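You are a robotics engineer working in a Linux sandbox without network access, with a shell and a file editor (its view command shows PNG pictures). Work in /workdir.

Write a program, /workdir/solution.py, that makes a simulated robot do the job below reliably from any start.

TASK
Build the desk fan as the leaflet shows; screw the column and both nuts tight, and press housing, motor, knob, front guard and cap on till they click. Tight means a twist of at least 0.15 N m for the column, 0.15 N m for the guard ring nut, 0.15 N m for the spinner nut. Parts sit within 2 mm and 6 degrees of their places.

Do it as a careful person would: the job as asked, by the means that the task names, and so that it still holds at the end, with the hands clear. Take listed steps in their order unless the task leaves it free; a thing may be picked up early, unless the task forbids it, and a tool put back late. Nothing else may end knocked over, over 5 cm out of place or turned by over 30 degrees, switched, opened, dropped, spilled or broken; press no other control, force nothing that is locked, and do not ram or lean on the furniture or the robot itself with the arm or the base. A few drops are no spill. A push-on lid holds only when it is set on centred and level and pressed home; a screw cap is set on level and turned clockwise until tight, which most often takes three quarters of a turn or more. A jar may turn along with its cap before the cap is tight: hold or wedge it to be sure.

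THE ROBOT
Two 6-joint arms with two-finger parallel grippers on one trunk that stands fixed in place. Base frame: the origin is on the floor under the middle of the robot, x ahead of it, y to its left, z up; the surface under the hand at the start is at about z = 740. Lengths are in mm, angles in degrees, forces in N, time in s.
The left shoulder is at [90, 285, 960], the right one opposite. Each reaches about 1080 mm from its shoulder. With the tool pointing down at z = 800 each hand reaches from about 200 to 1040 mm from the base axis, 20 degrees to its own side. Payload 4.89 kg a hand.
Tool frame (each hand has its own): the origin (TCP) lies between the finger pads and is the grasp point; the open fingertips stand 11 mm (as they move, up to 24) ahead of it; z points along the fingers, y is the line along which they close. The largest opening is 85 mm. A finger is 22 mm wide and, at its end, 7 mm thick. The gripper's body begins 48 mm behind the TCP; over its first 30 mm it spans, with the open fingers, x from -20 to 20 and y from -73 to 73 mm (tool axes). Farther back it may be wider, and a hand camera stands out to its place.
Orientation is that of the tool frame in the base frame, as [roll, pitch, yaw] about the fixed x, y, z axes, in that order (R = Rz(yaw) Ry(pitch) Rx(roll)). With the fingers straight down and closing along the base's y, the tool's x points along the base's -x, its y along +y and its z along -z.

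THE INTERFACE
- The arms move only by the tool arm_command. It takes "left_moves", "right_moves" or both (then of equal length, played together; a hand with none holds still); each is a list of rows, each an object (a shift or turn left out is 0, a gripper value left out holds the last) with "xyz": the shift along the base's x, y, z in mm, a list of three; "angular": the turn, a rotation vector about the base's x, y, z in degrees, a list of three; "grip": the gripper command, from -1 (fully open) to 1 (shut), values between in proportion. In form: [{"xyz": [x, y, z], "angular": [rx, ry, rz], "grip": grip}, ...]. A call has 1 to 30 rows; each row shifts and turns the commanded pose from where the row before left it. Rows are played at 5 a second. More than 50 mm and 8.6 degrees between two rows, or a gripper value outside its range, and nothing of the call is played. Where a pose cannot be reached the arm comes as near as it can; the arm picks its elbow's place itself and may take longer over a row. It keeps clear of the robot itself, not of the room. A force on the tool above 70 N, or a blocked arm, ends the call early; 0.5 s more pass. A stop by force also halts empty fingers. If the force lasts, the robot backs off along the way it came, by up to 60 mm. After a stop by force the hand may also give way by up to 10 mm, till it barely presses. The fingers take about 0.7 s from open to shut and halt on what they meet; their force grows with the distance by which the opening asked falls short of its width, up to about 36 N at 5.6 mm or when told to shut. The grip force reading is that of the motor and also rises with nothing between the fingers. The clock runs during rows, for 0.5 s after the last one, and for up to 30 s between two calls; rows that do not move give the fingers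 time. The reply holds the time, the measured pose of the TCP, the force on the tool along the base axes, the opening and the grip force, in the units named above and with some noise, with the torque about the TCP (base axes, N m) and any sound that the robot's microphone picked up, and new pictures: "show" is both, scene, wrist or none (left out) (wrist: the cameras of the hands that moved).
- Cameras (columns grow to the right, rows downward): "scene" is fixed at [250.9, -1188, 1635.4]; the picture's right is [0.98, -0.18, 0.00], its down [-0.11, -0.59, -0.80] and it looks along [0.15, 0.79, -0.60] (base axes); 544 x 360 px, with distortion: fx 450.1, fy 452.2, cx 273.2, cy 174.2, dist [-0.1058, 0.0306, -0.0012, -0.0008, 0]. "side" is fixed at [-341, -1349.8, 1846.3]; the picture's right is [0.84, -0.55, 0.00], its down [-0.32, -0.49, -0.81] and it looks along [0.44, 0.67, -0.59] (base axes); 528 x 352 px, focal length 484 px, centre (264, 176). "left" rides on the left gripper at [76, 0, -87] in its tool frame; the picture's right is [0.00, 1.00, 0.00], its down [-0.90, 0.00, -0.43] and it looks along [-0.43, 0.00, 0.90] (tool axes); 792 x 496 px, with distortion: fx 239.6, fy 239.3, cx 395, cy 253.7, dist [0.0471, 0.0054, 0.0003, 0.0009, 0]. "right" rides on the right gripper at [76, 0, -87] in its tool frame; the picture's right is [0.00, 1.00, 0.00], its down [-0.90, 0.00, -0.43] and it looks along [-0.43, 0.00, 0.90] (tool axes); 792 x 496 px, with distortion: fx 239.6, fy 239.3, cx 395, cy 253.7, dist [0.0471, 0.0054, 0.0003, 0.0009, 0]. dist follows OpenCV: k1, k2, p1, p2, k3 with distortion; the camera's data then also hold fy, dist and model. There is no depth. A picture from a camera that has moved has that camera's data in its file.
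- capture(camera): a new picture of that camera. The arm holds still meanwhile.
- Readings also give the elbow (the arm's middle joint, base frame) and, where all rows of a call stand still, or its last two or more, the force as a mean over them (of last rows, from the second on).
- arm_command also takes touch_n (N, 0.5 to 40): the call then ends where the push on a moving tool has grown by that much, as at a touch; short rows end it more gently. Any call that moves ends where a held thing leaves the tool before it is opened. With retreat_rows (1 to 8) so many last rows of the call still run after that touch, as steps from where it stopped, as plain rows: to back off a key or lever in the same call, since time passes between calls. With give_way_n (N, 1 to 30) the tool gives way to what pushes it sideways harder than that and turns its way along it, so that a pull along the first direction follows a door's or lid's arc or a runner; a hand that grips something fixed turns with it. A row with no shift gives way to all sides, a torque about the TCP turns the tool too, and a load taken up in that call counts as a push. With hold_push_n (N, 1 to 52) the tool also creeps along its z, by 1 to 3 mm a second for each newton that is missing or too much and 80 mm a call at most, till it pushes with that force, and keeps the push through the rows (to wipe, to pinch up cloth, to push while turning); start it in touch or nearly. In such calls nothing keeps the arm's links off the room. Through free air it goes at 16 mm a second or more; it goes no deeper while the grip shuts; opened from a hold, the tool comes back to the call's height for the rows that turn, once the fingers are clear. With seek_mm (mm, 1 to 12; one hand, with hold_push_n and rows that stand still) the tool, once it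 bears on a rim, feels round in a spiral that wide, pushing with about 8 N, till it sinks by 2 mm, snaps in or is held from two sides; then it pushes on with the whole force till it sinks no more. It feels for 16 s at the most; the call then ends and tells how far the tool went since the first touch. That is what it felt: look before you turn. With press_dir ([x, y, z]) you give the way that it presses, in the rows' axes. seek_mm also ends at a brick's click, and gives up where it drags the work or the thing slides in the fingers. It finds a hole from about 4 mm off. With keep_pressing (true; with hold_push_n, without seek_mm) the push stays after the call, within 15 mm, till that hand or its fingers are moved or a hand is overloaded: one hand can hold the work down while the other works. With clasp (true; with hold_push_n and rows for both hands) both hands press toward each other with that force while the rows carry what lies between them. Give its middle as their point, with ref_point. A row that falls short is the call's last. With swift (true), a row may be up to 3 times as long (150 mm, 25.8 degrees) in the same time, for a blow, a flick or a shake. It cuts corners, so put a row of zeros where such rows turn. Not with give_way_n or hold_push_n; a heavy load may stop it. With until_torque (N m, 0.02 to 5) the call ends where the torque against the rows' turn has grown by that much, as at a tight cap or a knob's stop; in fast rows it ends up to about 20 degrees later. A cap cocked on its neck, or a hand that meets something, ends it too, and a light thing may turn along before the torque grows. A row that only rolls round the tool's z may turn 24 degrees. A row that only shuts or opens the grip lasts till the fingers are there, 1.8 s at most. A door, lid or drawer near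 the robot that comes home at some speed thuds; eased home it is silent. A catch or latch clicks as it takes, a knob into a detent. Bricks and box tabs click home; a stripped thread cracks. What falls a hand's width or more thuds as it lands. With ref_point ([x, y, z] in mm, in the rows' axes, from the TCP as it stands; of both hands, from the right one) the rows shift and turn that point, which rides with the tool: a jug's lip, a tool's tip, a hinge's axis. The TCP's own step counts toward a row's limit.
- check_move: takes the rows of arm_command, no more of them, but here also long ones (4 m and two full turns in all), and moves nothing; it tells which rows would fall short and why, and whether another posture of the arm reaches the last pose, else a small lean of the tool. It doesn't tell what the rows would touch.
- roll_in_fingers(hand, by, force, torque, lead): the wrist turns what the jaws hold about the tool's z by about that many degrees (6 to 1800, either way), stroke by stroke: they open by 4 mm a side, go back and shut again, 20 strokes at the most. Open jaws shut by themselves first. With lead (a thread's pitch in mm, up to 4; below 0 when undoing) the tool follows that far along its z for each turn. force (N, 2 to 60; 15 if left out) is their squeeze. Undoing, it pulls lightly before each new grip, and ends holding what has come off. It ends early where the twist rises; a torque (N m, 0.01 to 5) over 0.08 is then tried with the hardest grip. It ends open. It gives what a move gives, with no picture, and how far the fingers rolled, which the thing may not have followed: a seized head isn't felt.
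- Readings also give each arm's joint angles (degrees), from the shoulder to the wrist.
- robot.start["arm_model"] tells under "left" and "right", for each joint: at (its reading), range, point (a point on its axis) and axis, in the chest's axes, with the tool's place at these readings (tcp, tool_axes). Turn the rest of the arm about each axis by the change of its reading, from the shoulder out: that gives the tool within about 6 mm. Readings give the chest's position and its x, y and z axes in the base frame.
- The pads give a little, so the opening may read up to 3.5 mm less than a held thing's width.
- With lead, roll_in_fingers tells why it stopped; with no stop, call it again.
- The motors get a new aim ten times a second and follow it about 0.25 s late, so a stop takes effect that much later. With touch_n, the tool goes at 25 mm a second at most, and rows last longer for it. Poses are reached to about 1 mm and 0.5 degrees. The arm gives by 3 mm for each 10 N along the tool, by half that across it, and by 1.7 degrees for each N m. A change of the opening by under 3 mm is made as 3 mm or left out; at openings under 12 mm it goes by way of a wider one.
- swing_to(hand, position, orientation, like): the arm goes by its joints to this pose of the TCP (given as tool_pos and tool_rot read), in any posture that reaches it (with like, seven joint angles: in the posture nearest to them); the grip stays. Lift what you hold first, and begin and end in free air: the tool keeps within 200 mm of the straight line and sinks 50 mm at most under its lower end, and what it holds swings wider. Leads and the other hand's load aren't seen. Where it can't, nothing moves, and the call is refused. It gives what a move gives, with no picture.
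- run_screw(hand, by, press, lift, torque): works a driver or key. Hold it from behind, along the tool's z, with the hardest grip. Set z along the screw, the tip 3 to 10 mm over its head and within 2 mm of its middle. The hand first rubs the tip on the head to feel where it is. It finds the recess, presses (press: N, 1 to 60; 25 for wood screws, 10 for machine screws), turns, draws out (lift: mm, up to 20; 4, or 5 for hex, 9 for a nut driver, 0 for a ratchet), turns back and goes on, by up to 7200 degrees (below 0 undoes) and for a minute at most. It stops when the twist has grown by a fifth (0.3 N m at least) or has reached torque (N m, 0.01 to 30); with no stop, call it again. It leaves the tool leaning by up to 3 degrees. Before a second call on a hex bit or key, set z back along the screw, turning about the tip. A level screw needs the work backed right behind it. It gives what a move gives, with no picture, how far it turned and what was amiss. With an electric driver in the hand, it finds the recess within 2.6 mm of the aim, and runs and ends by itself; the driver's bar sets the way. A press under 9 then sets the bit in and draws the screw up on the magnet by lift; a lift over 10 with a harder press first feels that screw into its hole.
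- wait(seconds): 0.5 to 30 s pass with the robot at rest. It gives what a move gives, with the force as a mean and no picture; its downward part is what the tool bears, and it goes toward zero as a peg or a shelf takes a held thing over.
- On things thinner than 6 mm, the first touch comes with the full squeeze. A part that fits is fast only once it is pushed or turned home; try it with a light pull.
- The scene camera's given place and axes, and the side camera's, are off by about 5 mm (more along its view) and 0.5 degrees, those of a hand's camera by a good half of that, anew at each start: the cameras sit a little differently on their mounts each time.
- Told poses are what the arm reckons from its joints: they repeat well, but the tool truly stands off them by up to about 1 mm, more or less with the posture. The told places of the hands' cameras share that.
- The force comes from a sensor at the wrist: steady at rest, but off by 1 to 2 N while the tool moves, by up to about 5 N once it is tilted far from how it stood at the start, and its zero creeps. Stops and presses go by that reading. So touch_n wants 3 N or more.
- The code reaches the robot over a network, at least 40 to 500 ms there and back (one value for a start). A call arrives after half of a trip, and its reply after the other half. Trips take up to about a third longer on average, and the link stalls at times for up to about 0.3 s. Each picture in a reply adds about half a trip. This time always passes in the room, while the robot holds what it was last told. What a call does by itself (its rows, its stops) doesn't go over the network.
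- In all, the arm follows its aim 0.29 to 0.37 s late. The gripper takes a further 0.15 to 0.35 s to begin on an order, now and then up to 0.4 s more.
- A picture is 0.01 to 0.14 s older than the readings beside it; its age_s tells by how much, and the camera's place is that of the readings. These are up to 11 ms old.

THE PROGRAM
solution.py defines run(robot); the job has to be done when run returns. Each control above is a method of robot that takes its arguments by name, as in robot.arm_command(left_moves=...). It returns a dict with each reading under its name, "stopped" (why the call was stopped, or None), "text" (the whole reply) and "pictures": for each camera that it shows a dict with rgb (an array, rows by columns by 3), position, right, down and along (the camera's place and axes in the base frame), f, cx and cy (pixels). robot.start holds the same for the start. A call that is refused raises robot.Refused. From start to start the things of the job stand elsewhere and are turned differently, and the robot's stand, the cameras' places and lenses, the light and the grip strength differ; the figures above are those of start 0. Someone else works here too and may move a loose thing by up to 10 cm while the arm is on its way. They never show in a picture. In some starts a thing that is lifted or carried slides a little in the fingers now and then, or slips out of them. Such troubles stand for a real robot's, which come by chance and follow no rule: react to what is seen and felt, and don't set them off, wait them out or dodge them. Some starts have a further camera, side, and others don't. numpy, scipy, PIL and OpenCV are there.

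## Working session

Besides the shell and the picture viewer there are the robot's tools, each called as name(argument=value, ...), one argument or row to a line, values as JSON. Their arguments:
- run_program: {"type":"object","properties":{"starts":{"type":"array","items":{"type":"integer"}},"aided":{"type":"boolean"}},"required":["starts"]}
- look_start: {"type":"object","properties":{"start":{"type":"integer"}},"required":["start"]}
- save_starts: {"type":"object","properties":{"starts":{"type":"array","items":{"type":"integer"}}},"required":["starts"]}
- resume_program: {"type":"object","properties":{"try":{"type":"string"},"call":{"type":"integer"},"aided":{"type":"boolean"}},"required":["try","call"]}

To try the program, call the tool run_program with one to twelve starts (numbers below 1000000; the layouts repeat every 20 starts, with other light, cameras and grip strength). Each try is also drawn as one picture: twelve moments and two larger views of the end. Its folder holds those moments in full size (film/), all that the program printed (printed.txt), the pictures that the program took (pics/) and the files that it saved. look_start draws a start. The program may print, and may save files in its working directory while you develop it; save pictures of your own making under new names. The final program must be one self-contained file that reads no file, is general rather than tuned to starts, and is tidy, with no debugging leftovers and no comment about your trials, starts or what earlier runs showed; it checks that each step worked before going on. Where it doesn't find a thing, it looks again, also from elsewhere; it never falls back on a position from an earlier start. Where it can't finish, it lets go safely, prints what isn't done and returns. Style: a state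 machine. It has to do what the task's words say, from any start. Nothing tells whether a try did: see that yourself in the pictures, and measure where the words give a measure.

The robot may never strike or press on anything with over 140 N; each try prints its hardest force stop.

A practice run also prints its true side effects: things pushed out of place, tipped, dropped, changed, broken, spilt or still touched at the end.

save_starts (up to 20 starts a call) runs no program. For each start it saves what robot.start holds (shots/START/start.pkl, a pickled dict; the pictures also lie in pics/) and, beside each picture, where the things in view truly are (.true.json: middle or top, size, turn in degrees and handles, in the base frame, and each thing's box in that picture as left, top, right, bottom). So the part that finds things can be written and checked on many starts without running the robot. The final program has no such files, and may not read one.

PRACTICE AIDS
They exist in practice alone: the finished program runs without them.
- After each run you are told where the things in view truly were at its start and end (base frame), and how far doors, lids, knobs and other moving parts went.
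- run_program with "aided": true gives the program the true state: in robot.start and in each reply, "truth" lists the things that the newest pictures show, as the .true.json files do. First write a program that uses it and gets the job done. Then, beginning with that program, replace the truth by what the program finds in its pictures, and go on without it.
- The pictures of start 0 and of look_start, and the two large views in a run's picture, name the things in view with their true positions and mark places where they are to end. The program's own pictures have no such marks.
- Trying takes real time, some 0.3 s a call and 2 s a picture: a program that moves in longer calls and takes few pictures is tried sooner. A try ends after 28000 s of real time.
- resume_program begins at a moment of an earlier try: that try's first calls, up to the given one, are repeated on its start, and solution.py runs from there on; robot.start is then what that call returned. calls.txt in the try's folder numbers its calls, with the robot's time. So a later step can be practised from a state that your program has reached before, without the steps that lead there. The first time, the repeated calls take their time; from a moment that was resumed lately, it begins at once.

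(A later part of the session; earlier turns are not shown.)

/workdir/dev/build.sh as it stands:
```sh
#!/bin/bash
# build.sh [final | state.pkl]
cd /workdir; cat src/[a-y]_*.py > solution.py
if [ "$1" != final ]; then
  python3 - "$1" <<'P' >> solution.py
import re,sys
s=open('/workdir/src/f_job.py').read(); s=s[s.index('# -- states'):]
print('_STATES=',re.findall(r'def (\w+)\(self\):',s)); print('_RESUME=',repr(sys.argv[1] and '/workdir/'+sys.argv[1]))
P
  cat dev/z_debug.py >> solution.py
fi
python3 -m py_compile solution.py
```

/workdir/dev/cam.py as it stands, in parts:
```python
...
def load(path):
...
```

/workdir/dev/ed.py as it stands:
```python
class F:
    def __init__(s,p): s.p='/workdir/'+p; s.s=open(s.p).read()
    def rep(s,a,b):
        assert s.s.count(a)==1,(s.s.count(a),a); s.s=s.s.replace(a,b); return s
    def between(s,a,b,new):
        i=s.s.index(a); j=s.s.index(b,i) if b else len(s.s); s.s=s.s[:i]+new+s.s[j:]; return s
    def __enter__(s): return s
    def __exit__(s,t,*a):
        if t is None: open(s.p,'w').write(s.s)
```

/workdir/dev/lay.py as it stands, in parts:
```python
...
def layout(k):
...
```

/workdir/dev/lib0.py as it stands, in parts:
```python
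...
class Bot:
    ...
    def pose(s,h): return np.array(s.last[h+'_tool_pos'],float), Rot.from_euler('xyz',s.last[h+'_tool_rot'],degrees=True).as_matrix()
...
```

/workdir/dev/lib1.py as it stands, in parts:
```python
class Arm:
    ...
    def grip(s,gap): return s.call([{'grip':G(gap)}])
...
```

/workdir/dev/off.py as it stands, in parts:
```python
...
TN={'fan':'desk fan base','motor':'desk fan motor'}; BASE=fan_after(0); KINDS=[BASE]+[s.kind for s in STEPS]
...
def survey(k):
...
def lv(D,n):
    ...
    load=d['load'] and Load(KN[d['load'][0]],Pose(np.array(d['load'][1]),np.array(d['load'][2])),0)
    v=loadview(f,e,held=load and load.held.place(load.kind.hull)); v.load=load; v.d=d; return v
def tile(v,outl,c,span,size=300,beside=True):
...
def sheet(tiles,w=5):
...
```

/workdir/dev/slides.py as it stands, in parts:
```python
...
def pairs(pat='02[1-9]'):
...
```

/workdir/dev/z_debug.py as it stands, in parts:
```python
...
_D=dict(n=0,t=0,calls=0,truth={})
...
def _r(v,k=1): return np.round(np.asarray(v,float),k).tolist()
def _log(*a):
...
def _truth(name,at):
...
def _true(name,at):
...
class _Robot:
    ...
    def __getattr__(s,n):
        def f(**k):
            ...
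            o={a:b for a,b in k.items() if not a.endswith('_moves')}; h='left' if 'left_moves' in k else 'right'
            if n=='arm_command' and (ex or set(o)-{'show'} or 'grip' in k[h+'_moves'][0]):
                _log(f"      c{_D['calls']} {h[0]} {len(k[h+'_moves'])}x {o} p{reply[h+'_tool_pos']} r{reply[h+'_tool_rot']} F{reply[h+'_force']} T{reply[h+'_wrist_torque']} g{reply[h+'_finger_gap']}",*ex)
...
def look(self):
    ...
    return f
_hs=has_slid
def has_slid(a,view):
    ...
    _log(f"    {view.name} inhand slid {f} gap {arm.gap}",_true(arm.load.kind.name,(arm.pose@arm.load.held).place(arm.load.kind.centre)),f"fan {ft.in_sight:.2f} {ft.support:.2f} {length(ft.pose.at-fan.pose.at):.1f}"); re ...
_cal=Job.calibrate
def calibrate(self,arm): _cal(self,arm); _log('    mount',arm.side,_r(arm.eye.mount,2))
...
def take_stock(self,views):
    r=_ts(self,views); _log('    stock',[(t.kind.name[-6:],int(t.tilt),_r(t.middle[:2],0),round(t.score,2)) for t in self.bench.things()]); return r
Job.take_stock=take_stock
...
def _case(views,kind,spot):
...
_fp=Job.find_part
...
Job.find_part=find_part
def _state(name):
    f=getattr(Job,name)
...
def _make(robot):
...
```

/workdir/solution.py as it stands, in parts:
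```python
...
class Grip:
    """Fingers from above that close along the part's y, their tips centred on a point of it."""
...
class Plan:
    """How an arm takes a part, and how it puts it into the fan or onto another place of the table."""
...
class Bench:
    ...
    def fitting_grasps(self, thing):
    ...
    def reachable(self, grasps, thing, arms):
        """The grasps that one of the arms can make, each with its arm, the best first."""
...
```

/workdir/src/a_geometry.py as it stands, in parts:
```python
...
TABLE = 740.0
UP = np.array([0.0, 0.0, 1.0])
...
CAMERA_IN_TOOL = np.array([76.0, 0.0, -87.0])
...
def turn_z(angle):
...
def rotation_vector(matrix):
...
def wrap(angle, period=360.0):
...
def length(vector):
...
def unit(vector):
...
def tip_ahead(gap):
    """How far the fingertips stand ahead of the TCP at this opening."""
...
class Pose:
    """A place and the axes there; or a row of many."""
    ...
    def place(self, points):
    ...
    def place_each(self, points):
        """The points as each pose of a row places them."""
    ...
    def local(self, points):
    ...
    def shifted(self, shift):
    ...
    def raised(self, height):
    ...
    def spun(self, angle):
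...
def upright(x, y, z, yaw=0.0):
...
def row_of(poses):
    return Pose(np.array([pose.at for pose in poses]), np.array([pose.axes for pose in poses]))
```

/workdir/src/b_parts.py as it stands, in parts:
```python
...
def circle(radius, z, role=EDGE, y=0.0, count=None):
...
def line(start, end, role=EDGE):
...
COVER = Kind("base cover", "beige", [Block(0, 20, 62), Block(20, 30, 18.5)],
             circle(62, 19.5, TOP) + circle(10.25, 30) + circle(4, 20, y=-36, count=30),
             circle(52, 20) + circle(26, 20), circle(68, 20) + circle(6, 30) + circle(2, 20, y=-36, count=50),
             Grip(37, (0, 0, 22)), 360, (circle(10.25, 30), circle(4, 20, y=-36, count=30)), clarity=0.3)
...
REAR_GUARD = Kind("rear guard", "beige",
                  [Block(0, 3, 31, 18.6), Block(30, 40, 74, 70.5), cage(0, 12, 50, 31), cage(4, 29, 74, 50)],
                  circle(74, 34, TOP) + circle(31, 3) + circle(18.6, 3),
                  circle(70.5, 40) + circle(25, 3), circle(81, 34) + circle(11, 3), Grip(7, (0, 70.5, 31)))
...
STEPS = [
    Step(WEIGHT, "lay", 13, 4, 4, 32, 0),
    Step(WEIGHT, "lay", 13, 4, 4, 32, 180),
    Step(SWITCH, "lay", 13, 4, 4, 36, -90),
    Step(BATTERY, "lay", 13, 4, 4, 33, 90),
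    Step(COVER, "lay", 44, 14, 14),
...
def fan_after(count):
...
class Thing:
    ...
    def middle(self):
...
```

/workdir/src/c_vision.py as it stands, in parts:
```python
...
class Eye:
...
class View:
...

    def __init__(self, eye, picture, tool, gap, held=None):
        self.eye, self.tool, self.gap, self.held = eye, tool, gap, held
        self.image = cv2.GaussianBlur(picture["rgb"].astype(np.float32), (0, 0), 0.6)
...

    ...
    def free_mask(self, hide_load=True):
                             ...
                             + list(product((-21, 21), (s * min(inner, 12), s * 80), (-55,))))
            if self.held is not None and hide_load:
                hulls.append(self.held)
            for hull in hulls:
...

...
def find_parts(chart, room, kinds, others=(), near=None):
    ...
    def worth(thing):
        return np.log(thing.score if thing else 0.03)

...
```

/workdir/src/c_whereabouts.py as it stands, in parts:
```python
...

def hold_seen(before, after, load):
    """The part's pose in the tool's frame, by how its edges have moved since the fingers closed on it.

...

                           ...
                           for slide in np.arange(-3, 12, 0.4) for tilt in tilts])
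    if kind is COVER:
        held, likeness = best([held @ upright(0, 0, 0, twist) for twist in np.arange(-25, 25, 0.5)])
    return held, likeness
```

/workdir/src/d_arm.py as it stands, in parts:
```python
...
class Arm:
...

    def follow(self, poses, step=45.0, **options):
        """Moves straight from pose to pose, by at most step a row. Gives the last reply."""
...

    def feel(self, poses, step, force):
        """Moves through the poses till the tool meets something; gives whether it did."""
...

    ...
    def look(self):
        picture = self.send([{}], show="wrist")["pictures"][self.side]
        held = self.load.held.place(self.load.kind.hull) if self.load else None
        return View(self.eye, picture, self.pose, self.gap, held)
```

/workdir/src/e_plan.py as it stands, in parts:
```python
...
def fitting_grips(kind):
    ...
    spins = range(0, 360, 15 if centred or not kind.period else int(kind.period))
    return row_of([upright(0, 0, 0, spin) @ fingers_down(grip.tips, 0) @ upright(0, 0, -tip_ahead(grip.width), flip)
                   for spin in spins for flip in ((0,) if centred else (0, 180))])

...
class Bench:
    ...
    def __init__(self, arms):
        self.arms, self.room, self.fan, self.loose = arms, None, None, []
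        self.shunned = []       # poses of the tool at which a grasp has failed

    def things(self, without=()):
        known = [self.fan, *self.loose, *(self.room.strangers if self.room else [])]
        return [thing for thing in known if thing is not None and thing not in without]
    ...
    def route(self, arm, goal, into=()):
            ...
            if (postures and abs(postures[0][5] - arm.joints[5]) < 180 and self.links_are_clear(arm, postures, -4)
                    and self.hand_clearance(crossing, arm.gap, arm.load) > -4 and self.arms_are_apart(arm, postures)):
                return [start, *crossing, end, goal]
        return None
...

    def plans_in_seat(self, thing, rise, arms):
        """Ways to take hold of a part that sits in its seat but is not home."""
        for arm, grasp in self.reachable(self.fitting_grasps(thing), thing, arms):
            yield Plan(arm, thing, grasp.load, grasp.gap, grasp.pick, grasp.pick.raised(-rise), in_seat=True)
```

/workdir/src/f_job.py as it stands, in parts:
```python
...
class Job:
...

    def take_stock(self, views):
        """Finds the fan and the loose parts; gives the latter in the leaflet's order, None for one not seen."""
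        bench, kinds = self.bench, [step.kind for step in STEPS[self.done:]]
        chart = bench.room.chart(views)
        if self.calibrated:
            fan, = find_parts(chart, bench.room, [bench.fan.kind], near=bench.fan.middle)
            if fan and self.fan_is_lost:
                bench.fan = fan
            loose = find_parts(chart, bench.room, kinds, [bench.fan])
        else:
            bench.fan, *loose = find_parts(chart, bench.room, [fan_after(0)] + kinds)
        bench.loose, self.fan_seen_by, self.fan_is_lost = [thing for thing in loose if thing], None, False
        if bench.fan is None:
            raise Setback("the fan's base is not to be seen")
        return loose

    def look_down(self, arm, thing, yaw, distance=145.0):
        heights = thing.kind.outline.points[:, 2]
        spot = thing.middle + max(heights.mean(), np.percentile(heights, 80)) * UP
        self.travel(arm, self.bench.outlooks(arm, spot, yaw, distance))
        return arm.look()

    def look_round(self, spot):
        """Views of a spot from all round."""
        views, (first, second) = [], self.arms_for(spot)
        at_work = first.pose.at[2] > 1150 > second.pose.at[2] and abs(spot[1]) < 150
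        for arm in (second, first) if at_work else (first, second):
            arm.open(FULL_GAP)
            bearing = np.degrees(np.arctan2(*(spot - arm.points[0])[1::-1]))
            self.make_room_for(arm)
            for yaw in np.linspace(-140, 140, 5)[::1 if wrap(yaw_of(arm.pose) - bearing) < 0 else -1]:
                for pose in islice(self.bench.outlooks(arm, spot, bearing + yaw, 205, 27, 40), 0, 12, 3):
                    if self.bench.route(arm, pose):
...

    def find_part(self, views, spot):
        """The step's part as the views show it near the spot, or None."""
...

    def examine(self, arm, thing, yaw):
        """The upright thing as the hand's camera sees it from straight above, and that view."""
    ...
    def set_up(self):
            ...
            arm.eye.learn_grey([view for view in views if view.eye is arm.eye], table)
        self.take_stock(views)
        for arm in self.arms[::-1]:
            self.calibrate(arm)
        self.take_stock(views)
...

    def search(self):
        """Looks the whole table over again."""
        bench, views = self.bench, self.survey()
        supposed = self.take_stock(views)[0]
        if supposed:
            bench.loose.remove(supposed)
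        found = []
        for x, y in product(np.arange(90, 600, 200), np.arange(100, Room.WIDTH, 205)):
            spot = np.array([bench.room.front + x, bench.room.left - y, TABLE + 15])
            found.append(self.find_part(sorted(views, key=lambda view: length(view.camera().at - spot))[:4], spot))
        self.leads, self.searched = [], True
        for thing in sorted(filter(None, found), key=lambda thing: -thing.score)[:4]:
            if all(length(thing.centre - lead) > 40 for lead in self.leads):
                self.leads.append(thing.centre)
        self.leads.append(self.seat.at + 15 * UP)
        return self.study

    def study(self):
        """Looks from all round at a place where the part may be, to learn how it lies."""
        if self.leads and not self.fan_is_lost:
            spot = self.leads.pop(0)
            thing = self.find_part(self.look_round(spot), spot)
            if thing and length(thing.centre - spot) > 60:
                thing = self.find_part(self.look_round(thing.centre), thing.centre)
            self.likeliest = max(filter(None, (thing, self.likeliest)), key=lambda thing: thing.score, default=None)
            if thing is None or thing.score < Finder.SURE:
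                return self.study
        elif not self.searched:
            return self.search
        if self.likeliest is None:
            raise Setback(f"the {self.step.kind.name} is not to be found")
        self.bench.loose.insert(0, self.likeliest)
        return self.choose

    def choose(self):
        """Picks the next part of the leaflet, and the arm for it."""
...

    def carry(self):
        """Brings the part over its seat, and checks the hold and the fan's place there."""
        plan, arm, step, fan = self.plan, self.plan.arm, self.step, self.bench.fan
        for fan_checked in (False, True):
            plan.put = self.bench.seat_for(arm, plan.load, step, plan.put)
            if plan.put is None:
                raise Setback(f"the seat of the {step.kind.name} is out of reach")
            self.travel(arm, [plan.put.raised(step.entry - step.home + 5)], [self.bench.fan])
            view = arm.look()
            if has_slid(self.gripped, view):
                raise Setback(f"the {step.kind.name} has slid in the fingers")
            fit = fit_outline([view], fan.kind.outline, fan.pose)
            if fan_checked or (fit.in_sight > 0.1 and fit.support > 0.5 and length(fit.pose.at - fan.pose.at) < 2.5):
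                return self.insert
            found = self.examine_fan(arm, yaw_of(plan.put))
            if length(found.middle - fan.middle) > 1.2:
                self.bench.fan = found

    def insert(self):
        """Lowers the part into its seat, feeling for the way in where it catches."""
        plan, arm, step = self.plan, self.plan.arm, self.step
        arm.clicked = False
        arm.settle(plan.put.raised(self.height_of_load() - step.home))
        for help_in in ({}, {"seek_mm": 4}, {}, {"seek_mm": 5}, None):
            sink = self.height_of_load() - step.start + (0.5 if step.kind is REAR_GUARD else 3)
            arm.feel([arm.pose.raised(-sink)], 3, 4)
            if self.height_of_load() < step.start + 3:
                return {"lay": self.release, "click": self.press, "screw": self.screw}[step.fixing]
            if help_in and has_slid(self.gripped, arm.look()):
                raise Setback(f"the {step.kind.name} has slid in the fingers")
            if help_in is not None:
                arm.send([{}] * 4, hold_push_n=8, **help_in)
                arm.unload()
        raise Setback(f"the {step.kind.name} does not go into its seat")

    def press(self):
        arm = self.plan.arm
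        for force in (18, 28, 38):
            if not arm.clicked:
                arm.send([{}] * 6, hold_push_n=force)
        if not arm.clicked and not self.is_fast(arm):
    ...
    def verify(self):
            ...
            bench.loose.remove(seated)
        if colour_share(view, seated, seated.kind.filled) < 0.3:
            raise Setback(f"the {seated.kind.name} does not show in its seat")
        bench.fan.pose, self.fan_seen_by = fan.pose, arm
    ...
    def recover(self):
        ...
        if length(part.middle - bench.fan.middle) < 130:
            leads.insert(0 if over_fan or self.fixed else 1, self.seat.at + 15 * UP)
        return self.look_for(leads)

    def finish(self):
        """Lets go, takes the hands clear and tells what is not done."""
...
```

```bash
cd /workdir/dev; cat s1.py lay.py | cut -c1-220; cat h_drops.py | cut -c1-200 | head -42
```

```text
def run(robot):
    b=Bot(robot); A={h:Arm(b,h) for h in ('left','right')}
    n=0
    def both(pl,pr):
        nonlocal n
        d={'left':np.array(pl,float)-A['left'].p,'right':np.array(pr,float)-A['right'].p}
        k=int(max(1,np.ceil(max(np.linalg.norm(v) for v in d.values())/45)))
        r=robot.arm_command(**{h+'_moves':[{'xyz':(d[h]/k).tolist()}]*k+[{}]*2 for h in d},show='wrist'); extra(r)
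        for h in d: A[h].p=A[h].p+d[h]
        return r
    both([*A['left'].p[:2],1040],[*A['right'].p[:2],1040])
    for x,yl,yr in ((720,340,-110),(580,340,-110),(440,340,-110),(440,110,-340),(580,110,-340),(720,110,-340)):
        r=both([x,yl,1040],[x,yr,1040])
        for h in A: savepic(f'sv{n}_{h}',r['pictures'][h])
        n+=1
    lf=[t for t in r['truth'] if t['name']=='desk fan leaflet']
    json.dump(r['truth'],open('truth.json','w'))
    if lf and lf[0]['centre'][0]>900:
        for x,yl,yr in ((850,110,-340),(850,340,-110)):
            r=both([x,yl,1040],[x,yr,1040])
            for h in A: savepic(f'sv{n}_{h}',r['pictures'][h])
            n+=1
import json,glob,numpy as np
def layout(k):
    T=[]
    for f in sorted(glob.glob(f'/workdir/shots/{k}/pics/*.true.json')):
        for t in json.load(open(f))['things']:
            if not any(u['name']==t['name'] and np.linalg.norm(np.subtract(u['centre'],t['centre']))<3 for u in T): T.append(t)
    return T
PARTS=['desk fan base','ballast weight','battery pack','speed switch','base cover','rear guard','propeller','column','speed knob','motor housing','desk fan motor','guard ring nut','spinner nut','front guard','hub cap']
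if __name__=='__main__':
  for k in range(20):
    T=layout(k); P=[t for t in T if t['name'] in PARTS]; b=[t for t in P if t['name']=='desk fan base'][0]; lf=[t for t in T if t['name']=='desk fan leaflet']
    d=lambda t,s:int(np.hypot(t['centre'][0]-60,t['centre'][1]-420*s))
    far=[(t['name'][-6:],int(t['centre'][0]),int(t['centre'][1]),min(d(t,1),d(t,-1))) for t in P if min(d(t,1),d(t,-1))>880 or min(d(t,1),d(t,-1))<300]
    gaps=[]
    for i,a in enumerate(P):
        for c in P[i+1:]:
            r=lambda t:max(t['size'][:2])/2 if t['foot_top_z'][1]-740>30 or t['name'] not in('column','desk fan motor') else 36
            gaps.append(np.hypot(*(np.subtract(a['centre'],c['centre'])[:2]))-r(a)-r(c))
    print(k,len(P),'base',b['centre'][:2],'dL',d(b,1),'dR',d(b,-1),'leaf',lf and lf[0]['centre'][:2],'ymax',max(t['centre'][1] for t in P),'mingap',int(min(gaps)),far)

def run(robot):
    job=_make(robot); job.set_up(); B=job.bench; rng=np.random.default_rng(int(B.fan.middle[0]*7))
    order=[int(k) for k in rng.permutation([0,1,2,3,5,6,7,8,10,12,14])]+[int(rng.choice([4,11])),int(rng.choice([9,13]))]
    onbase=[int(rng.choice([0,2,3,5])),order[-2]]
    for i in order:
        kind=STEPS[i].kind; job.done=i; th=next((t for t in B.loose if t.kind is kind),None); arm=None
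        if th is None: continue
        try:
            at=th.centre
            if th.stands:
                arm=job.arms_for(th.middle)[0]; job.make_room_for(arm); arm.open(85)
                th.pose=job.examine(arm,th,0)[0].pose
                G=B.tidying_grasps(th)
                for g in G: g.cost=rng.uniform(0,30)-angle_between(-g.pick.axes[:,2],UP)*(rng.uniform()*kind.tumbles)
                arm,g=next(B.reachable(G,th,job.arms_for(th.middle)),(None,None))
                if not g: continue
                job.plan=Plan(arm,th,g.load,g.gap,g.pick,None,th); job.pick()
                sp=B.spot_for(arm,arm.load,UP,arm.pose)
                base=B.fan.middle+[*rng.uniform(-35,35,2),0] if i in onbase else sp.middle if sp else th.middle
                goals=[]
                for _ in range(60):
                    lean=rng.uniform(25,60)*-np.sign(g.pick.axes[2,0] or 1) if kind.tumbles else rng.uniform(-15,15)
                    p=fingers_down(base,yaw_of(arm.pose)+rng.uniform(-60,60),-lean if kind.tumbles and g.pick.axes[2,0]*fingers_down(base,0,lean).axes[2,0]>0 else lean)
                    b=hand_at(p,arm.gap,arm.load); p=p.raised(TABLE-(b[:,2]-b[:,3]).min()+(rng.uniform(62,80) if i in onbase else rng.uniform(15,110)))
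                    if B.hand_clearance([p],85,arm.load)>3 and B.can_reach(arm,[p,p.raised(30)]): goals.append(p)
                    if len(goals)>3: break
                try: job.travel(arm,goals)
                except Setback as e: _log('  EXP',e)
                arm.open(85); job.robot.wait(seconds=3); at=arm.pose.at
                job.travel(arm,B.outlooks(arm,at*(1,1,0)+TABLE*UP,yaw_of(arm.pose),280,20)); arm.look()
                t=_truth(kind.name,at); _log('EXP',kind.name,'dropped at',_r(at,0),t['centre'],'tilt',t['tilt'],'seen',t['seen']==_D['n']); at=np.array(t['centre'],float)
                if at[2]<735 or not B.room.holds(at): continue
            else: B.loose.remove(th)
            spot=at*(1,1,0)+[*rng.uniform(-35,35,2),755]
            views=job.look_round(spot); _case(views,kind,spot); _log('EXP case',_D['n'],len(views),_truth(kind.name,at))
            t=_truth(kind.name,at); B.room.strangers.append(Thing(STRANGER,upright(*t['centre'][:2],t['foot_top_z'][1]-50)))
        except Setback as e:
            _log('EXP SETBACK',kind.name,e)
            if arm: arm.open(85); arm.follow([arm.pose.raised(60)])
```

```bash
cd /workdir/dev; cat > e17.py <<'E'
from ed import F
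with F('src/c_vision.py') as f:
    f.rep('''    def __init__(self, eye, picture, tool, gap, held=None):
        self.eye, self.tool, self.gap, self.held = eye, tool, gap, held''','''    def __init__(self, eye, picture, tool, gap, load=None):
        self.eye, self.tool, self.gap, self.load = eye, tool, gap, load''')
    f.rep('''            if self.held is not None and hide_load:
                hulls.append(self.held)''','''            if self.load and hide_load:
                hulls.append(self.load.held.place(self.load.kind.hull))''')
    f.rep("        return np.log(thing.score if thing else 0.03)","        return thing.score if thing else 0.0")
with F('src/d_arm.py') as f:
    f.rep('''        held = self.load.held.place(self.load.kind.hull) if self.load else None
        return View(self.eye, picture, self.pose, self.gap, held)''','''        return View(self.eye, picture, self.pose, self.gap, self.load and replace(self.load))''')
with F('src/c_whereabouts.py') as f:
    f.between('def hold_seen',None,'''def movement_in_fingers(before, after):
    """How far the held part has slid along the fingers between two views, and how far the cover has turned."""
    kind, held, looks = before.load.kind, before.load.held, Looks(before.load.kind)
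    first, second = before.edges_beside_fingers(), after.edges_beside_fingers()

    def shown(view, edges, poses, points):
        return view.sample(view.project(view.tool.place(row_of(poses).place_each(points))), edges)

    def best_of(values, pose_at, line):
        points = line.repeat(16, 0) + np.random.default_rng(0).uniform(-1.5, 1.5, (16 * len(line), 3))
        pattern = shown(before, first, [held], points)
        pattern *= np.linalg.norm(pattern, axis=-1, keepdims=True)
        return values[np.argmax((shown(after, second, map(pose_at, values), points) * pattern).sum((1, 2)))]

    way = np.argmax(looks.WAYS @ unit(held.local(CAMERA_IN_TOOL) - kind.centre))
    slide = best_of(np.arange(-2, 10, 0.4), held.raised, looks.edges[way])
    if kind is not COVER:
        return slide, 0.0
    return slide, best_of(np.arange(-20, 20, 0.4), lambda angle: held.raised(slide).spun(angle), kind.holes[1].points)


''')
with F('src/a_geometry.py') as f:
    f.rep('''    return Pose(np.array([pose.at for pose in poses]), np.array([pose.axes for pose in poses]))''','''    return Pose(*map(np.array, zip(*((pose.at, pose.axes) for pose in poses))))''')
with F('dev/off.py') as f:
    f.rep("held=load and load.held.place(load.kind.hull)); v.load=load;","held=load);")
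E
python3 e17.py; cat > hs.py <<'E'
from slides import *
import multiprocessing as mp
cv2.setNumThreads(1)
def one(p):
    a,b=p; va,vb=lv(a['D'],a['n']),lv(b['D'],b['n']); k=a['k']
    s,t=movement_in_fingers(va,vb)
    return k.name,a['D'][-10:].replace('start','')+f":{a['n']}>{b['n']}",s,(b['e']-a['e'])[2],-t,wrap(b['twist']-a['twist'])
if __name__=='__main__':
    P=sorted([p for p in pairs(sys.argv[1]) if __import__('re').search(sys.argv[2],p[0]['k'].name)],key=lambda p:p[0]['k'].name); R=mp.Pool(2).map(one,P,8); r1=lambda x:str(np.round(x,1).tolist()).replace(' ','')
    for k in sorted({r[0] for r in R}):
        Q=[r for r in R if r[0]==k]; dz=np.array([r[2]-r[3] for r in Q])
        print(k[-9:],len(Q),r1([dz.mean(),dz.std(),abs(dz).max()]),*[f"{r1(r[2:4])}" for r in Q if max(r[2:4])>2.5],end=' ; ')
        if k=='base cover': print(*[r1(r[4:]) for r in Q if max(abs(r[4]),abs(r[5]))>0.9])
E
python3 hs.py '02[1-5]' .
cat > sv.py <<'E'
from off import *
import multiprocessing as mp
cv2.setNumThreads(1)
def one(k):
    eyes,V,room=survey(k); D=glob.glob(f'/workdir/runs/01[89]_start{k}')[0]; T=layout(k); R=find_parts(room.chart(V),room,KINDS); bad=[]
    for kind,t in zip(KINDS,R):
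        c=[x['centre'] for x in T if x['name']==TN.get(kind.name,kind.name)]
        if not t: bad.append(kind.name+' none')
        elif c and min(length(t.middle[:2]-x[:2]) for x in c)>18: bad.append(f'{kind.name} {t.score:.2f}')
    return k,bad
print([r for r in mp.Pool(2).map(one,range(20)) if r[1]])
E
time python3 sv.py
```

```text
st weight 37 [0.0,0.9,2.5] [3.2,1.3] ; ase cover 35 [0.2,0.4,1.1] ; [1.2,0.0] [-1.6,0.3] [-1.2,0.3] [-2.0,0.2] [-3.2,-3.0] [-1.2,0.4] [4.4,6.8] [4.8,7.0] [4.8,6.6] [20.0,-0.3] [20.0,-0.3] [20.0,-0.3] [20.0,-0.7] [20.0,-0.7] [20.0,-0.7]
tery pack 17 [-0.2,1.1,2.0] ; column 14 [0.0,0.4,0.6] [5.6,5.2] [4.0,4.3] ; ont guard 28 [-0.4,1.1,3.4] [4.4,7.2] [6.0,7.0] [3.6,6.6] [6.4,7.2] [4.0,7.4] ;  ring nut 13 [-0.9,0.7,2.6] ; hub cap 8 [0.2,0.7,1.2] ; motor 13 [-0.0,0.6,1.4] ; r housing 12 [0.1,0.6,1.5] ; propeller 11 [0.1,0.4,0.8] ; ear guard 35 [0.2,1.8,9.5] [5.2,2.6] [3.6,-5.9] ; peed knob 17 [-0.7,0.8,2.3] ; ed switch 16 [-0.7,0.9,2.4] ; inner nut 10 [0.7,0.6,1.7] ; [(0, ['motor 0.07']), (6, ['motor 0.08']), (9, ['motor 0.12']), (17, ['motor 0.11']), (18, ['motor 0.08'])]
real	1m33.271s
user	2m41.175s
sys	0m16.517s
```

```bash
cd /workdir/dev; cat > ih2.py <<'E'
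from slides import *
T=[]; last=None
for a,b in pairs('02[1-5]'):
    if a['k'] is not COVER: continue
    s,t=movement_in_fingers(lv(a['D'],a['n']),lv(b['D'],b['n']))
    if a is last: continue
    last=a
    for x in (a,b):
        v=lv(x['D'],x['n']); P=v.tool@v.load.held; im=tile(v,None,P.place((0,-36,20)),22,130); cv2.putText(im,f"{-t:.1f}/{wrap(b['twist']-a['twist']):.1f}" if x is b else '',(2,12),0,0.45,(255,0,0)); T.append(im)
sheet(T,10)
E
python3 ih2.py; sed -i "s/bad.append(f'{kind.name} {t.score:.2f}')/bad.append(f'{kind.name} {t.score:.2f} {min(length(t.middle[:2]-x[:2]) for x in c):.0f}')/; s/range(20)/eval(sys.argv[1])/" sv.py; python3 sv.py '[0,6,9,17,18]'
```

```text
[(0, ['motor 0.07 23']), (6, ['motor 0.08 343']), (9, ['motor 0.12 40']), (17, ['motor 0.11 505']), (18, ['motor 0.08 515'])]
```

View /tmp/m.png

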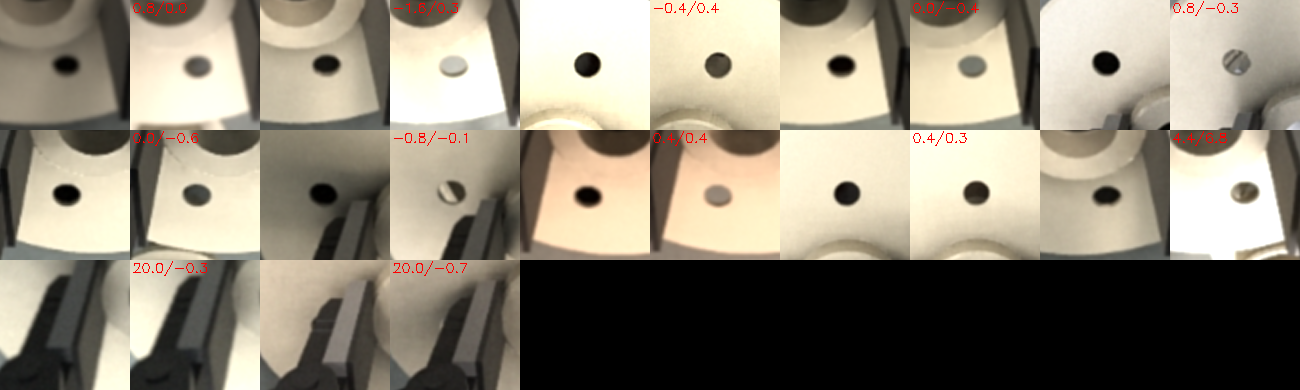

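```bash
cd /workdir; grep -rhoE "check_move.{0,10}|[^.]{0,80}fall short.{0,160}" runs/*/printed.txt runs/*/log.txt 2>/dev/null | sed -E 's/[0-9]+/N/g' | sort | uniq -c | sort -rn | head -8 | cut -c1-260; grep -hoE ".{60}robot's body.{0,80}" runs/*/log.txt | sed -E 's/[0-9]+/N/g' | sort | uniq -c | head -4; grep -E "robot's body" runs/02*/log.txt | cut -c1-110 | head
```

```text
      1 {'stopped': None, 'text': 'right hand would fall short: row N (row N: joint N at its end (N is at the shoulder); short by N.N mm and N.N degrees; no clear posture reaches the last pose from here)', 'right hand wo
      1 uld fall short': 'row N (row N: joint N at its end (N is at the shoulder); short by N.N mm and N.N degrees; no clear posture reaches the last pose from here)', 'truth': [{'
      1  far as the arm can: row N (row N: the arm would meet the robot's body; short by N.N mm and N.N degrees)
runs/025_start0/log.txt:      c429 r 16x {} p[285.7, -394.7, 871.8] r[-179.7, 0.4, 149.5] F[0.7, 0.4, 0.5] T[-
```

```bash
cd /workdir; python3 - <<'E'
import re,glob,collections,numpy as np
D=collections.defaultdict(list); P=collections.defaultdict(list)
for f in glob.glob('runs/02[2-5]*/log.txt'):
    for l in open(f):
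        m=re.match(r'\[(\d+)\] (\w+) .*',l)
        if m: st=(int(m[1]),m[2])
        m=re.search(r'locate (.*) ok .* sup ([\d.]+) sight ([\d.]+) col ([\d.]+)/([\d.]+)',l)
        if m and st[1]=='verify': D[st[0]].append(tuple(map(float,m.groups()[1:])))
        if m and st[1]=='inspect' and m[1]!='fan': P[m[1]].append(tuple(map(float,m.groups()[1:])))
for k in sorted(D): v=np.array(D[k]); print(k,len(v),'sup',np.sort(v[:,0])[:3],'sight',v[:,1].min(),'col',v[:,2].min(),v[:,3].max(),end=' | ')
print()
for k in sorted(P): v=np.array(P[k]); print(k[-8:],len(v),'sup',np.sort(v[:,0])[:3],'col',v[:,2].min(),v[:,3].max(),end=' | ')
E
```

```text
0 13 sup [0.91 0.91 0.92] sight 0.8 col 0.93 0.0 | 1 12 sup [0.85 0.88 0.89] sight 0.81 col 0.95 0.0 | 2 12 sup [0.8  0.83 0.83] sight 0.75 col 0.86 0.0 | 3 11 sup [0.75 0.75 0.77] sight 0.69 col 0.82 0.0 | 4 11 sup [0.84 0.85 0.89] sight 0.79 col 0.72 0.36 | 5 11 sup [0.87 0.87 0.88] sight 0.78 col 0.98 0.03 | 6 9 sup [0.8  0.86 0.96] sight 1.0 col 0.89 0.06 | 7 9 sup [0.82 0.95 0.96] sight 1.0 col 1.0 0.0 | 8 9 sup [0.85 0.9  0.91] sight 1.0 col 0.98 0.0 | 9 8 sup [0.8  0.87 0.89] sight 0.81 col 0.74 0.3 | 10 8 sup [0.81 0.81 0.84] sight 0.89 col 0.88 0.0 | 11 8 sup [0.83 0.84 0.85] sight 0.86 col 0.78 0.0 | 12 8 sup [0.71 0.78 0.87] sight 0.85 col 1.0 0.06 | 13 7 sup [0.93 0.95 0.95] sight 0.87 col 0.98 0.0 | 14 6 sup [0.88 0.94 0.95] sight 0.86 col 0.98 0.37 | 
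t weight 39 sup [0.39 0.41 0.59] col 1.0 1.0 | se cover 11 sup [0.8  0.84 0.87] col 0.92 0.49 | ery pack 17 sup [0.79 0.9  0.9 ] col 0.98 0.0 | column 29 sup [0.96 0.96 0.97] col 0.95 0.0 | nt guard 9 sup [0.93 0.94 0.95] col 0.99 0.0 | ring nut 10 sup [0.99 0.99 0.99] col 1.0 0.0 | hub cap 12 sup [0.98 1.   1.  ] col 0.99 0.0 | motor 58 sup [0.5  0.9  0.91] col 0.68 0.2 |  housing 9 sup [0.9  0.94 0.94] col 0.99 0.18 | ropeller 8 sup [0.83 0.87 0.88] col 0.79 0.0 | ar guard 15 sup [0.95 0.95 0.96] col 0.69 0.0 | eed knob 14 sup [0.71 0.75 0.82] col 1.0 0.0 | d switch 12 sup [0.73 0.75 0.76] col 0.65 0.64 | nner nut 8 sup [0.48 1.   1.  ] col 1.0 0.0 | 
```

```bash
cd /workdir/dev; cat > e17.py <<'E'
from ed import F
with F('src/c_whereabouts.py') as f:
    f.between('def movement_in_fingers',None,'''def slide_between(before, after):
    """How far the held part has slid along the fingers, by how its edges have moved between two views."""
    kind, held, looks = before.load.kind, before.load.held, Looks(before.load.kind)
    edges = looks.edges[np.argmax(looks.WAYS @ unit(held.local(CAMERA_IN_TOOL) - kind.centre))]
    points = held.place(edges.repeat(16, 0) + np.random.default_rng(0).uniform(-1.5, 1.5, (16 * len(edges), 3)))
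    slides = np.arange(-2, 10, 0.4)
    first, second = (view.sample(view.project(view.tool.place(points + moves[:, None, None] * UP)), view.edges_beside_fingers())
                     for view, moves in ((before, np.zeros(1)), (after, slides)))
    return slides[np.argmax((second * first * np.linalg.norm(first, axis=-1, keepdims=True)).sum((1, 2)))]


def twist_of_cover(view, held):
    """How far the cover is turned from its hold: to where its hole shows darkest against the lid."""
    angles = np.arange(-20, 20, 0.25)
    poses = row_of(view.tool @ held @ upright(0, 0, 0, angle) for angle in angles)
    lid, hole = (view.tones(view.project(poses.place_each(circle(radius, 20, y=-36, count=24).points))).mean((1, 2))
                 for radius in (5, 3.2))
    return angles[np.argmax(lid - hole)]


''')
with F('src/d_arm.py') as f:
    f.between('    def follow(self','    def feel(','''    def rows_through(self, poses, step, swing):
        """Rows that lead straight from pose to pose, by at most step and swing each."""
        rows = []
        for start, end in zip([self.pose, *poses], poses):
            shift, spin = end.at - start.at, rotation_vector(end.axes @ start.axes.T)
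            count = int(np.ceil(max(length(shift) / step, length(spin) / swing) - 1e-4))
            rows += [{"xyz": (shift / count).tolist(), "angular": (spin / count).tolist()} for _ in range(count)]
        return rows or [{}]

    def follow(self, poses, step=45.0, **options):
        return self.send(self.rows_through(poses, step, 8.4), **options)

    def can_follow(self, poses):
        """Whether the robot lets the arm pass; that is in doubt only near its body."""
        if min(pose.at[0] for pose in poses) > 380:
            return True
        rows = self.rows_through(poses[::-1][::len(poses) // 25 + 1][::-1], 1000, 180)
        return "robot's body" not in self.robot.check_move(**{self.side + "_moves": rows})["text"]

''')
with F('src/e_plan.py') as f:
    f.rep('''    return row_of([upright(0, 0, 0, spin) @ fingers_down(grip.tips, 0) @ upright(0, 0, -tip_ahead(grip.width), flip)
''','''    if kind is COVER:
        spins = (*range(15, 166, 15), 255, 270, 285)    # the camera sees its hole
    return row_of([upright(0, 0, 0, spin) @ fingers_down(grip.tips, 0) @ upright(0, 0, -tip_ahead(grip.width), flip)
''')
    f.rep('''        self.shunned = []       # poses of the tool at which a grasp has failed
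''','''        self.suspects = []      # a lost part wherever it may be on the fan
        self.shunned = []       # poses of the tool at which a grasp has failed
''')
    f.rep("known = [self.fan, *self.loose, *(","known = [self.fan, *self.loose, *self.suspects, *(")
    f.rep('''self.hand_clearance(crossing, arm.gap, arm.load) > -4 and self.arms_are_apart(arm, postures)):''','''self.hand_clearance(crossing, arm.gap, arm.load) > -4 and self.arms_are_apart(arm, postures)
                    and arm.can_follow([start, *crossing, end, goal])):''')
    f.rep("aside)\n\n\n    def plans_in_seat","aside)\n\n    def plans_in_seat")
with F('src/f_job.py') as f:
    f.between('    def take_stock','    def look_down','''    def take_stock(self, views):
        """Finds the fan and the loose parts."""
        bench, kinds = self.bench, [step.kind for step in STEPS[self.done:]]
        chart = bench.room.chart(views)
        if self.calibrated:
            fan, = find_parts(chart, bench.room, [bench.fan.kind], near=bench.fan.middle)
            if fan and self.fan_is_lost:
                bench.fan = fan
            loose = find_parts(chart, bench.room, kinds, [bench.fan])
        else:
            bench.fan, *loose = find_parts(chart, bench.room, [fan_after(0)] + kinds)
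        bench.loose, self.fan_seen_by, self.fan_is_lost = [thing for thing in loose if thing], None, False
        if bench.fan is None:
            raise Setback("the fan's base is not to be seen")

    def sweep(self, views, kind):
        """Searches the views of the whole table for a part in any pose; gives the finds, the best first."""
        bench, found = self.bench, []
        for x, y in product(np.arange(90, 600, 200), np.arange(100, Room.WIDTH, 205)):
            spot = np.array([bench.room.front + x, bench.room.left - y, TABLE + 15])
            nearest = sorted(views, key=lambda view: length(view.camera().at - spot))[:4]
            found.append(self.find_part(nearest, kind, spot))
        return sorted(filter(None, found), key=lambda thing: -thing.score)

    def find_faint_parts(self, views):
        """Searches the views more closely for the parts that the stock shows only faintly."""
        for faint in [thing for thing in self.bench.loose if thing.score < 0.15]:
            self.bench.loose.remove(faint)
            found = next((thing for thing in self.sweep(views, faint.kind) if thing.score > 0.55), faint)
            self.bench.loose.append(replace(found, studied=False))

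''')
    f.rep("bearing + yaw, 205, 27, 40)","bearing + yaw, distance, 27, 40)")
    f.rep('''        views, (first, second) = [], self.arms_for(spot)
''','''        views, distance, (first, second) = [], 195 + 0.6 * self.step.kind.reach, self.arms_for(spot)
''')
    f.between('    def find_part(','    def examine(','''    def find_part(self, views, kind, spot):
        """A part of this kind as the views show it near the spot, or None."""
        bench, step, seats = self.bench, self.step, []
        if kind is step.kind and length((self.seat.at - spot)[:2]) < Finder.RANGE:
            seats = [self.seat.raised(rise) for rise in np.linspace(0, step.entry - step.home, 8)]
        return Finder(views, kind, spot, bench.room, bench.things(bench.suspects) + self.phantoms).find(seats)

''')
    f.rep('''        self.take_stock(views)
        self.calibrated = True''','''        self.take_stock(views)
        self.find_faint_parts(views)
        self.calibrated = True''')
    f.between('    def search(','    def choose(','''    def search(self):
        """Looks the whole table over again."""
        bench, kind, views = self.bench, self.step.kind, self.survey()
        self.take_stock(views)
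        bench.loose = [thing for thing in bench.loose if thing.kind is not kind] + self.others_of(kind)
        self.find_faint_parts(views)
        found = list(filter(None, [self.likeliest, *self.sweep(views, kind)[:4]]))
        self.leads, self.searched, self.likeliest = [], True, None
        for spot in [thing.centre for thing in found] + [self.seat.at + 15 * UP]:
            if all(length(spot - lead) > 40 for lead in self.leads):
                self.leads.append(spot)
        return self.study

    def study(self):
        """Looks from all round at a place where the part may be, to learn how it lies."""
        kind = self.step.kind
        if self.leads and not self.fan_is_lost:
            spot = self.leads.pop(0)
            thing = self.find_part(self.look_round(spot), kind, spot)
            if thing and length(thing.centre - spot) > 60:
                thing = self.find_part(self.look_round(thing.centre), kind, thing.centre)
            if thing and self.rise_in_seat(thing) is not None:
                thing.score += 0.2
            self.likeliest = max(filter(None, (thing, self.likeliest)), key=lambda thing: thing.score, default=None)
            if thing is None or thing.score < Finder.SURE:
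                return self.study
        elif not self.searched:
            return self.search
        if self.likeliest is None:
            raise Setback(f"the {kind.name} is not to be found")
        self.bench.loose.insert(0, self.likeliest)
        self.bench.suspects = []
        return self.choose

''')
    f.rep('''        bench.loose = [thing for thing in bench.loose if thing.kind is not kind] + self.others_of(kind)
''','''        supposed = [thing for thing in bench.loose if thing.kind is kind]
        if len(supposed) == [step.kind for step in STEPS[self.done:]].count(kind):
            bench.loose.remove(supposed[0])
''')
    f.between('    def carry(','    def press(','''    def carry(self):
        """Brings the part over its seat, and checks the hold and the fan's place there."""
        plan, arm, step, fan_checked = self.plan, self.plan.arm, self.step, False
        for _ in range(4):
            plan.put = self.bench.seat_for(arm, plan.load, step, plan.put)
            if plan.put is None:
                raise Setback(f"the seat of the {step.kind.name} is out of reach")
            self.travel(arm, [plan.put.raised(step.entry - step.home + 5)], [self.bench.fan])
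            view, fan = arm.look(), self.bench.fan
            if step.kind is COVER:
                twist = twist_of_cover(view, plan.load.held.raised(slide_between(self.gripped, view)))
                if abs(twist) > 1.5:
                    plan.load.held = plan.load.held @ upright(0, 0, 0, twist)
                    continue
            fit = fit_outline([view], fan.kind.outline, fan.pose)
            if fan_checked or fit.in_sight < 0.1 or (fit.support > 0.5 and length(fit.pose.at - fan.pose.at) < 2.5):
                break
            found, fan_checked = self.examine_fan(arm, yaw_of(plan.put)), True
            if length(found.middle - fan.middle) > 1.2:
                self.bench.fan = found
        else:
            raise Setback(f"the {step.kind.name} keeps turning in the fingers")
        return self.insert

    def insert(self):
        """Lowers the part into its seat, feeling for the way in where it catches."""
        plan, arm, step = self.plan, self.plan.arm, self.step
        arm.clicked, yielding = False, step.kind is REAR_GUARD
        arm.settle(plan.put.raised(self.height_of_load() - step.home))
        for seek in (0, 4, 0, 5, None):
            if not arm.feel([arm.pose.raised(step.start - self.height_of_load() - (0.5 if yielding else 7))], 3, 4):
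                if not yielding:
                    raise Setback(f"the {step.kind.name} meets nothing in its seat")
            early = self.height_of_load() - step.start
            if early < 3 or slide_between(self.gripped, arm.look()) > max(early - 4, 2.5):
                plan.load.held = plan.load.held.raised(max(early, 0))
                if step.fixing == "screw" and early > 2:
                    self.wind_back()
                return {"lay": self.release, "click": self.press, "screw": self.screw}[step.fixing]
            if seek is not None and yielding:
                arm.follow([arm.pose.shifted((2 + seek / 4) * turn_z(angle)[0]) for angle in range(0, 361, 30)] + [arm.pose])
            elif seek is not None:
                arm.send([{}] * 4, hold_push_n=8, **({"seek_mm": seek} if seek else {}))
                arm.unload()
        raise Setback(f"the {step.kind.name} does not go into its seat")

''')
    f.rep('''        if colour_share(view, seated, seated.kind.filled) < 0.3:
''','''        if (colour_share(view, seated, seated.kind.filled) < 0.3
                or fit_outline([view], fan.kind.outline, fan.pose, (1.5,)).support < 0.68):
''')
    f.rep('''            leads.insert(0 if over_fan or self.fixed else 1, self.seat.at + 15 * UP)
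''','''            leads.insert(0 if over_fan or self.fixed else 1, self.seat.at + 15 * UP)
            rises = np.linspace(0, self.step.entry - self.step.home + part.kind.reach / 2, 3)
            bench.suspects = [Thing(part.kind, self.seat.raised(rise)) for rise in rises]
''')
with F('dev/z_debug.py') as f:
    f.between('_hs=has_slid','_cal=Job','''_hs=slide_between
def slide_between(a,view):
    self=_D['job']; arm=self.plan.arm; f=_hs(a,view)
    _log(f"    {view.name} slide {f:.1f} gap {arm.gap}",_true(arm.load.kind.name,(arm.pose@arm.load.held).place(arm.load.kind.centre))); return f
_tw=twist_of_cover
def twist_of_cover(*a): f=_tw(*a); _log('    twist',f); return f
''')
    f.between('def find_part','def _state','''def find_part(self,views,kind,spot):
    near=_sys._getframe(1).f_code.co_name!='sweep'
    if near: _case(views,kind,spot)
    f=_fp(self,views,kind,spot)
    if near or f and f.score>0.45: _log(f"    {'case' if near else 'tile'}_{_D['n']:03d} {kind.name} {len(views)} views spot {_r(spot,0)}",f"FOUND {_r(f.centre,0)} t{f.tilt:.0f} score {f.score:.2f} {_true(kind.name,f.centre)}" if f else f"NONE {_true(kind.name,spot)}")
    return f
Job.find_part=find_part
''')
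    f.rep("            if n=='arm_command' and","            if n=='check_move' and ('short' in reply['text'] or not _D.get('cm')): _D['cm']=1; _log('      check',reply['text'].split('truth')[0][:200])\n            if n=='arm_command' and")
    f.rep("round(t.score,2)","round(float(t.score),2)")
E
python3 e17.py; cat > t2.py <<'E'
from slides import *
G=fitting_grips(COVER); print([np.round(G[k].local((0,-36,20))[:2]).astype(int).tolist() for k in range(len(G.at))])
for a,b in pairs('02[1-5]'):
    if a['k'] is COVER:
        va,vb=lv(a['D'],a['n']),lv(b['D'],b['n']); H=va.load.held; h=H.place((0,-36,20))
        if h[0]>5 or abs(h[1])<10: print(twist_of_cover(vb,H.raised(slide_between(va,vb))),round(wrap(b['twist']-a['twist']),1),end=' | ')
E
python3 t2.py; ls ../runs/025_start2/state*
```

```text
[[9, -35], [18, -31], [25, -25], [31, -18], [35, -9], [36, 0], [35, 9], [31, 18], [25, 25], [18, 31], [9, 35], [-35, 9], [-36, 0], [-35, -9]]
1.0 0.0 | 1.0 0.0 | -1.0 0.3 | -1.0 0.3 | -1.5 0.2 | -1.5 0.4 | -0.75 0.5 | -1.25 0.5 | -1.75 -0.4 | -1.5 -0.4 | -1.0 0.1 | -0.75 -0.3 | -1.0 -0.5 | -1.0 -0.7 | 0.75 -0.6 | 0.5 -0.1 | -2.75 -3.0 | -2.0 -0.1 | 1.0 0.3 | -0.75 0.4 | 1.75 0.4 | 1.5 -0.1 | 2.0 0.2 | -0.5 0.3 | -1.0 0.8 | -0.5 0.2 | 5.0 6.8 | 5.5 7.0 | 5.75 6.6 | ../runs/025_start2/state_119.pkl
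../runs/025_start2/state_138.pkl
../runs/025_start2/state_166.pkl
../runs/025_start2/state_199.pkl
../runs/025_start2/state_210.pkl
../runs/025_start2/state_232.pkl
../runs/025_start2/state_281.pkl
../runs/025_start2/state_306.pkl
../runs/025_start2/state_324.pkl
../runs/025_start2/state_351.pkl
../runs/025_start2/state_402.pkl
../runs/025_start2/state_416.pkl
../runs/025_start2/state_492.pkl
../runs/025_start2/state_522.pkl
../runs/025_start2/state_545.pkl
../runs/025_start2/state_57.pkl
../runs/025_start2/state_571.pkl
../runs/025_start2/state_78.pkl
../runs/025_start2/state_97.pkl
```

```bash
cd /workdir/dev; cat > e17.py <<'E'
from ed import F
with F('src/c_whereabouts.py') as f:
    f.between('def twist_of_cover',None,'''def twist_between(before, after):
    """How far the held cover has turned, by where its hole shows darkest against the lid in two views."""
    angles, found = np.arange(-20, 20, 0.25), []
    for view, slide in ((before, 0), (after, slide_between(before, after))):
        poses = row_of(view.tool @ view.load.held.raised(slide) @ upright(0, 0, 0, angle) for angle in angles)
        lid, hole = (view.tones(view.project(poses.place_each(circle(radius, 20, y=-36, count=24).points))).mean((1, 2))
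                     for radius in (5, 3.2))
        found.append(angles[np.argmax(lid - hole)])
    return found[1] - found[0]


''')
with F('src/f_job.py') as f:
    f.rep('''            if step.kind is COVER:
                twist = twist_of_cover(view, plan.load.held.raised(slide_between(self.gripped, view)))
                if abs(twist) > 1.5:
                    plan.load.held = plan.load.held @ upright(0, 0, 0, twist)
                    continue
''','''            twist = twist_between(self.gripped, view) if step.kind is COVER else 0
            if abs(twist) > 2:
                plan.load.held = plan.load.held @ upright(0, 0, 0, twist)
                continue
''')
with F('dev/z_debug.py') as f: f.s=f.s.replace('twist_of_cover','twist_between')
with F('dev/t2.py') as f: f.rep("twist_of_cover(vb,H.raised(slide_between(va,vb)))","twist_between(va,vb)")
E
python3 e17.py; python3 t2.py | tail -1
cat > h_rg.py <<'E'

def run(robot):
    job=_make(robot); B=job.bench; th=next(t for t in B.loose if t.kind is REAR_GUARD); arm=job.arms_for(th.middle)[0]; job.make_room_for(arm); rng=np.random.default_rng(1)
    for z in (29.5,31,32.5,34)*5:
        REAR_GUARD.grip=Grip(7,(0,70.5,z)); arm.open(23)
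        th.pose=job.examine(arm,th,yaw_of(arm.pose))[0].pose
        G=B.fitting_grasps(th)
        for g in G: g.cost+=rng.uniform(0,6)
        _,g=next(B.reachable(G,th,[arm])); job.plan=Plan(arm,th,g.load,g.gap,g.pick,None); job.pick(); p=arm.pose
        arm.follow([p.raised(15)]); arm.send([{}]*2); arm.look(); t=_truth('rear guard',p.at); c=(arm.pose@arm.load.held).place(REAR_GUARD.centre)
        rad=unit((p.at-c)*(1,1,0)); e=t['centre']-c
        print(z,'gap',arm.gap,'rad %.1f z %.1f'%(e@rad,e[2]),'tilt',t['tilt'],'low %.1f'%(t['foot_top_z'][0]-(arm.pose@arm.load.held).at[2]))
        arm.follow([p.raised(0.5)],5); arm.open(23); arm.follow([p.raised(30)]); B.loose.append(th)
E
./build.sh runs/025_start2/state_324.pkl; cat h_rg.py >> ../solution.py
```

```text
0.75 0.0 | 0.75 0.0 | -1.75 0.3 | -1.75 0.3 | -2.25 0.2 | -0.75 0.4 | 0.0 0.5 | -0.5 0.5 | 0.25 -0.4 | 0.5 -0.4 | 1.0 0.1 | 0.5 -0.3 | 0.25 -0.5 | 0.25 -0.7 | 0.25 -0.6 | 0.0 -0.1 | -3.25 -3.0 | -1.75 -0.1 | 1.25 0.3 | -0.5 0.4 | 0.0 0.4 | -0.25 -0.1 | 0.25 0.2 | 0.25 0.3 | -0.25 0.8 | 0.25 0.2 | 4.5 6.8 | 5.0 7.0 | 5.25 6.6 | 
```

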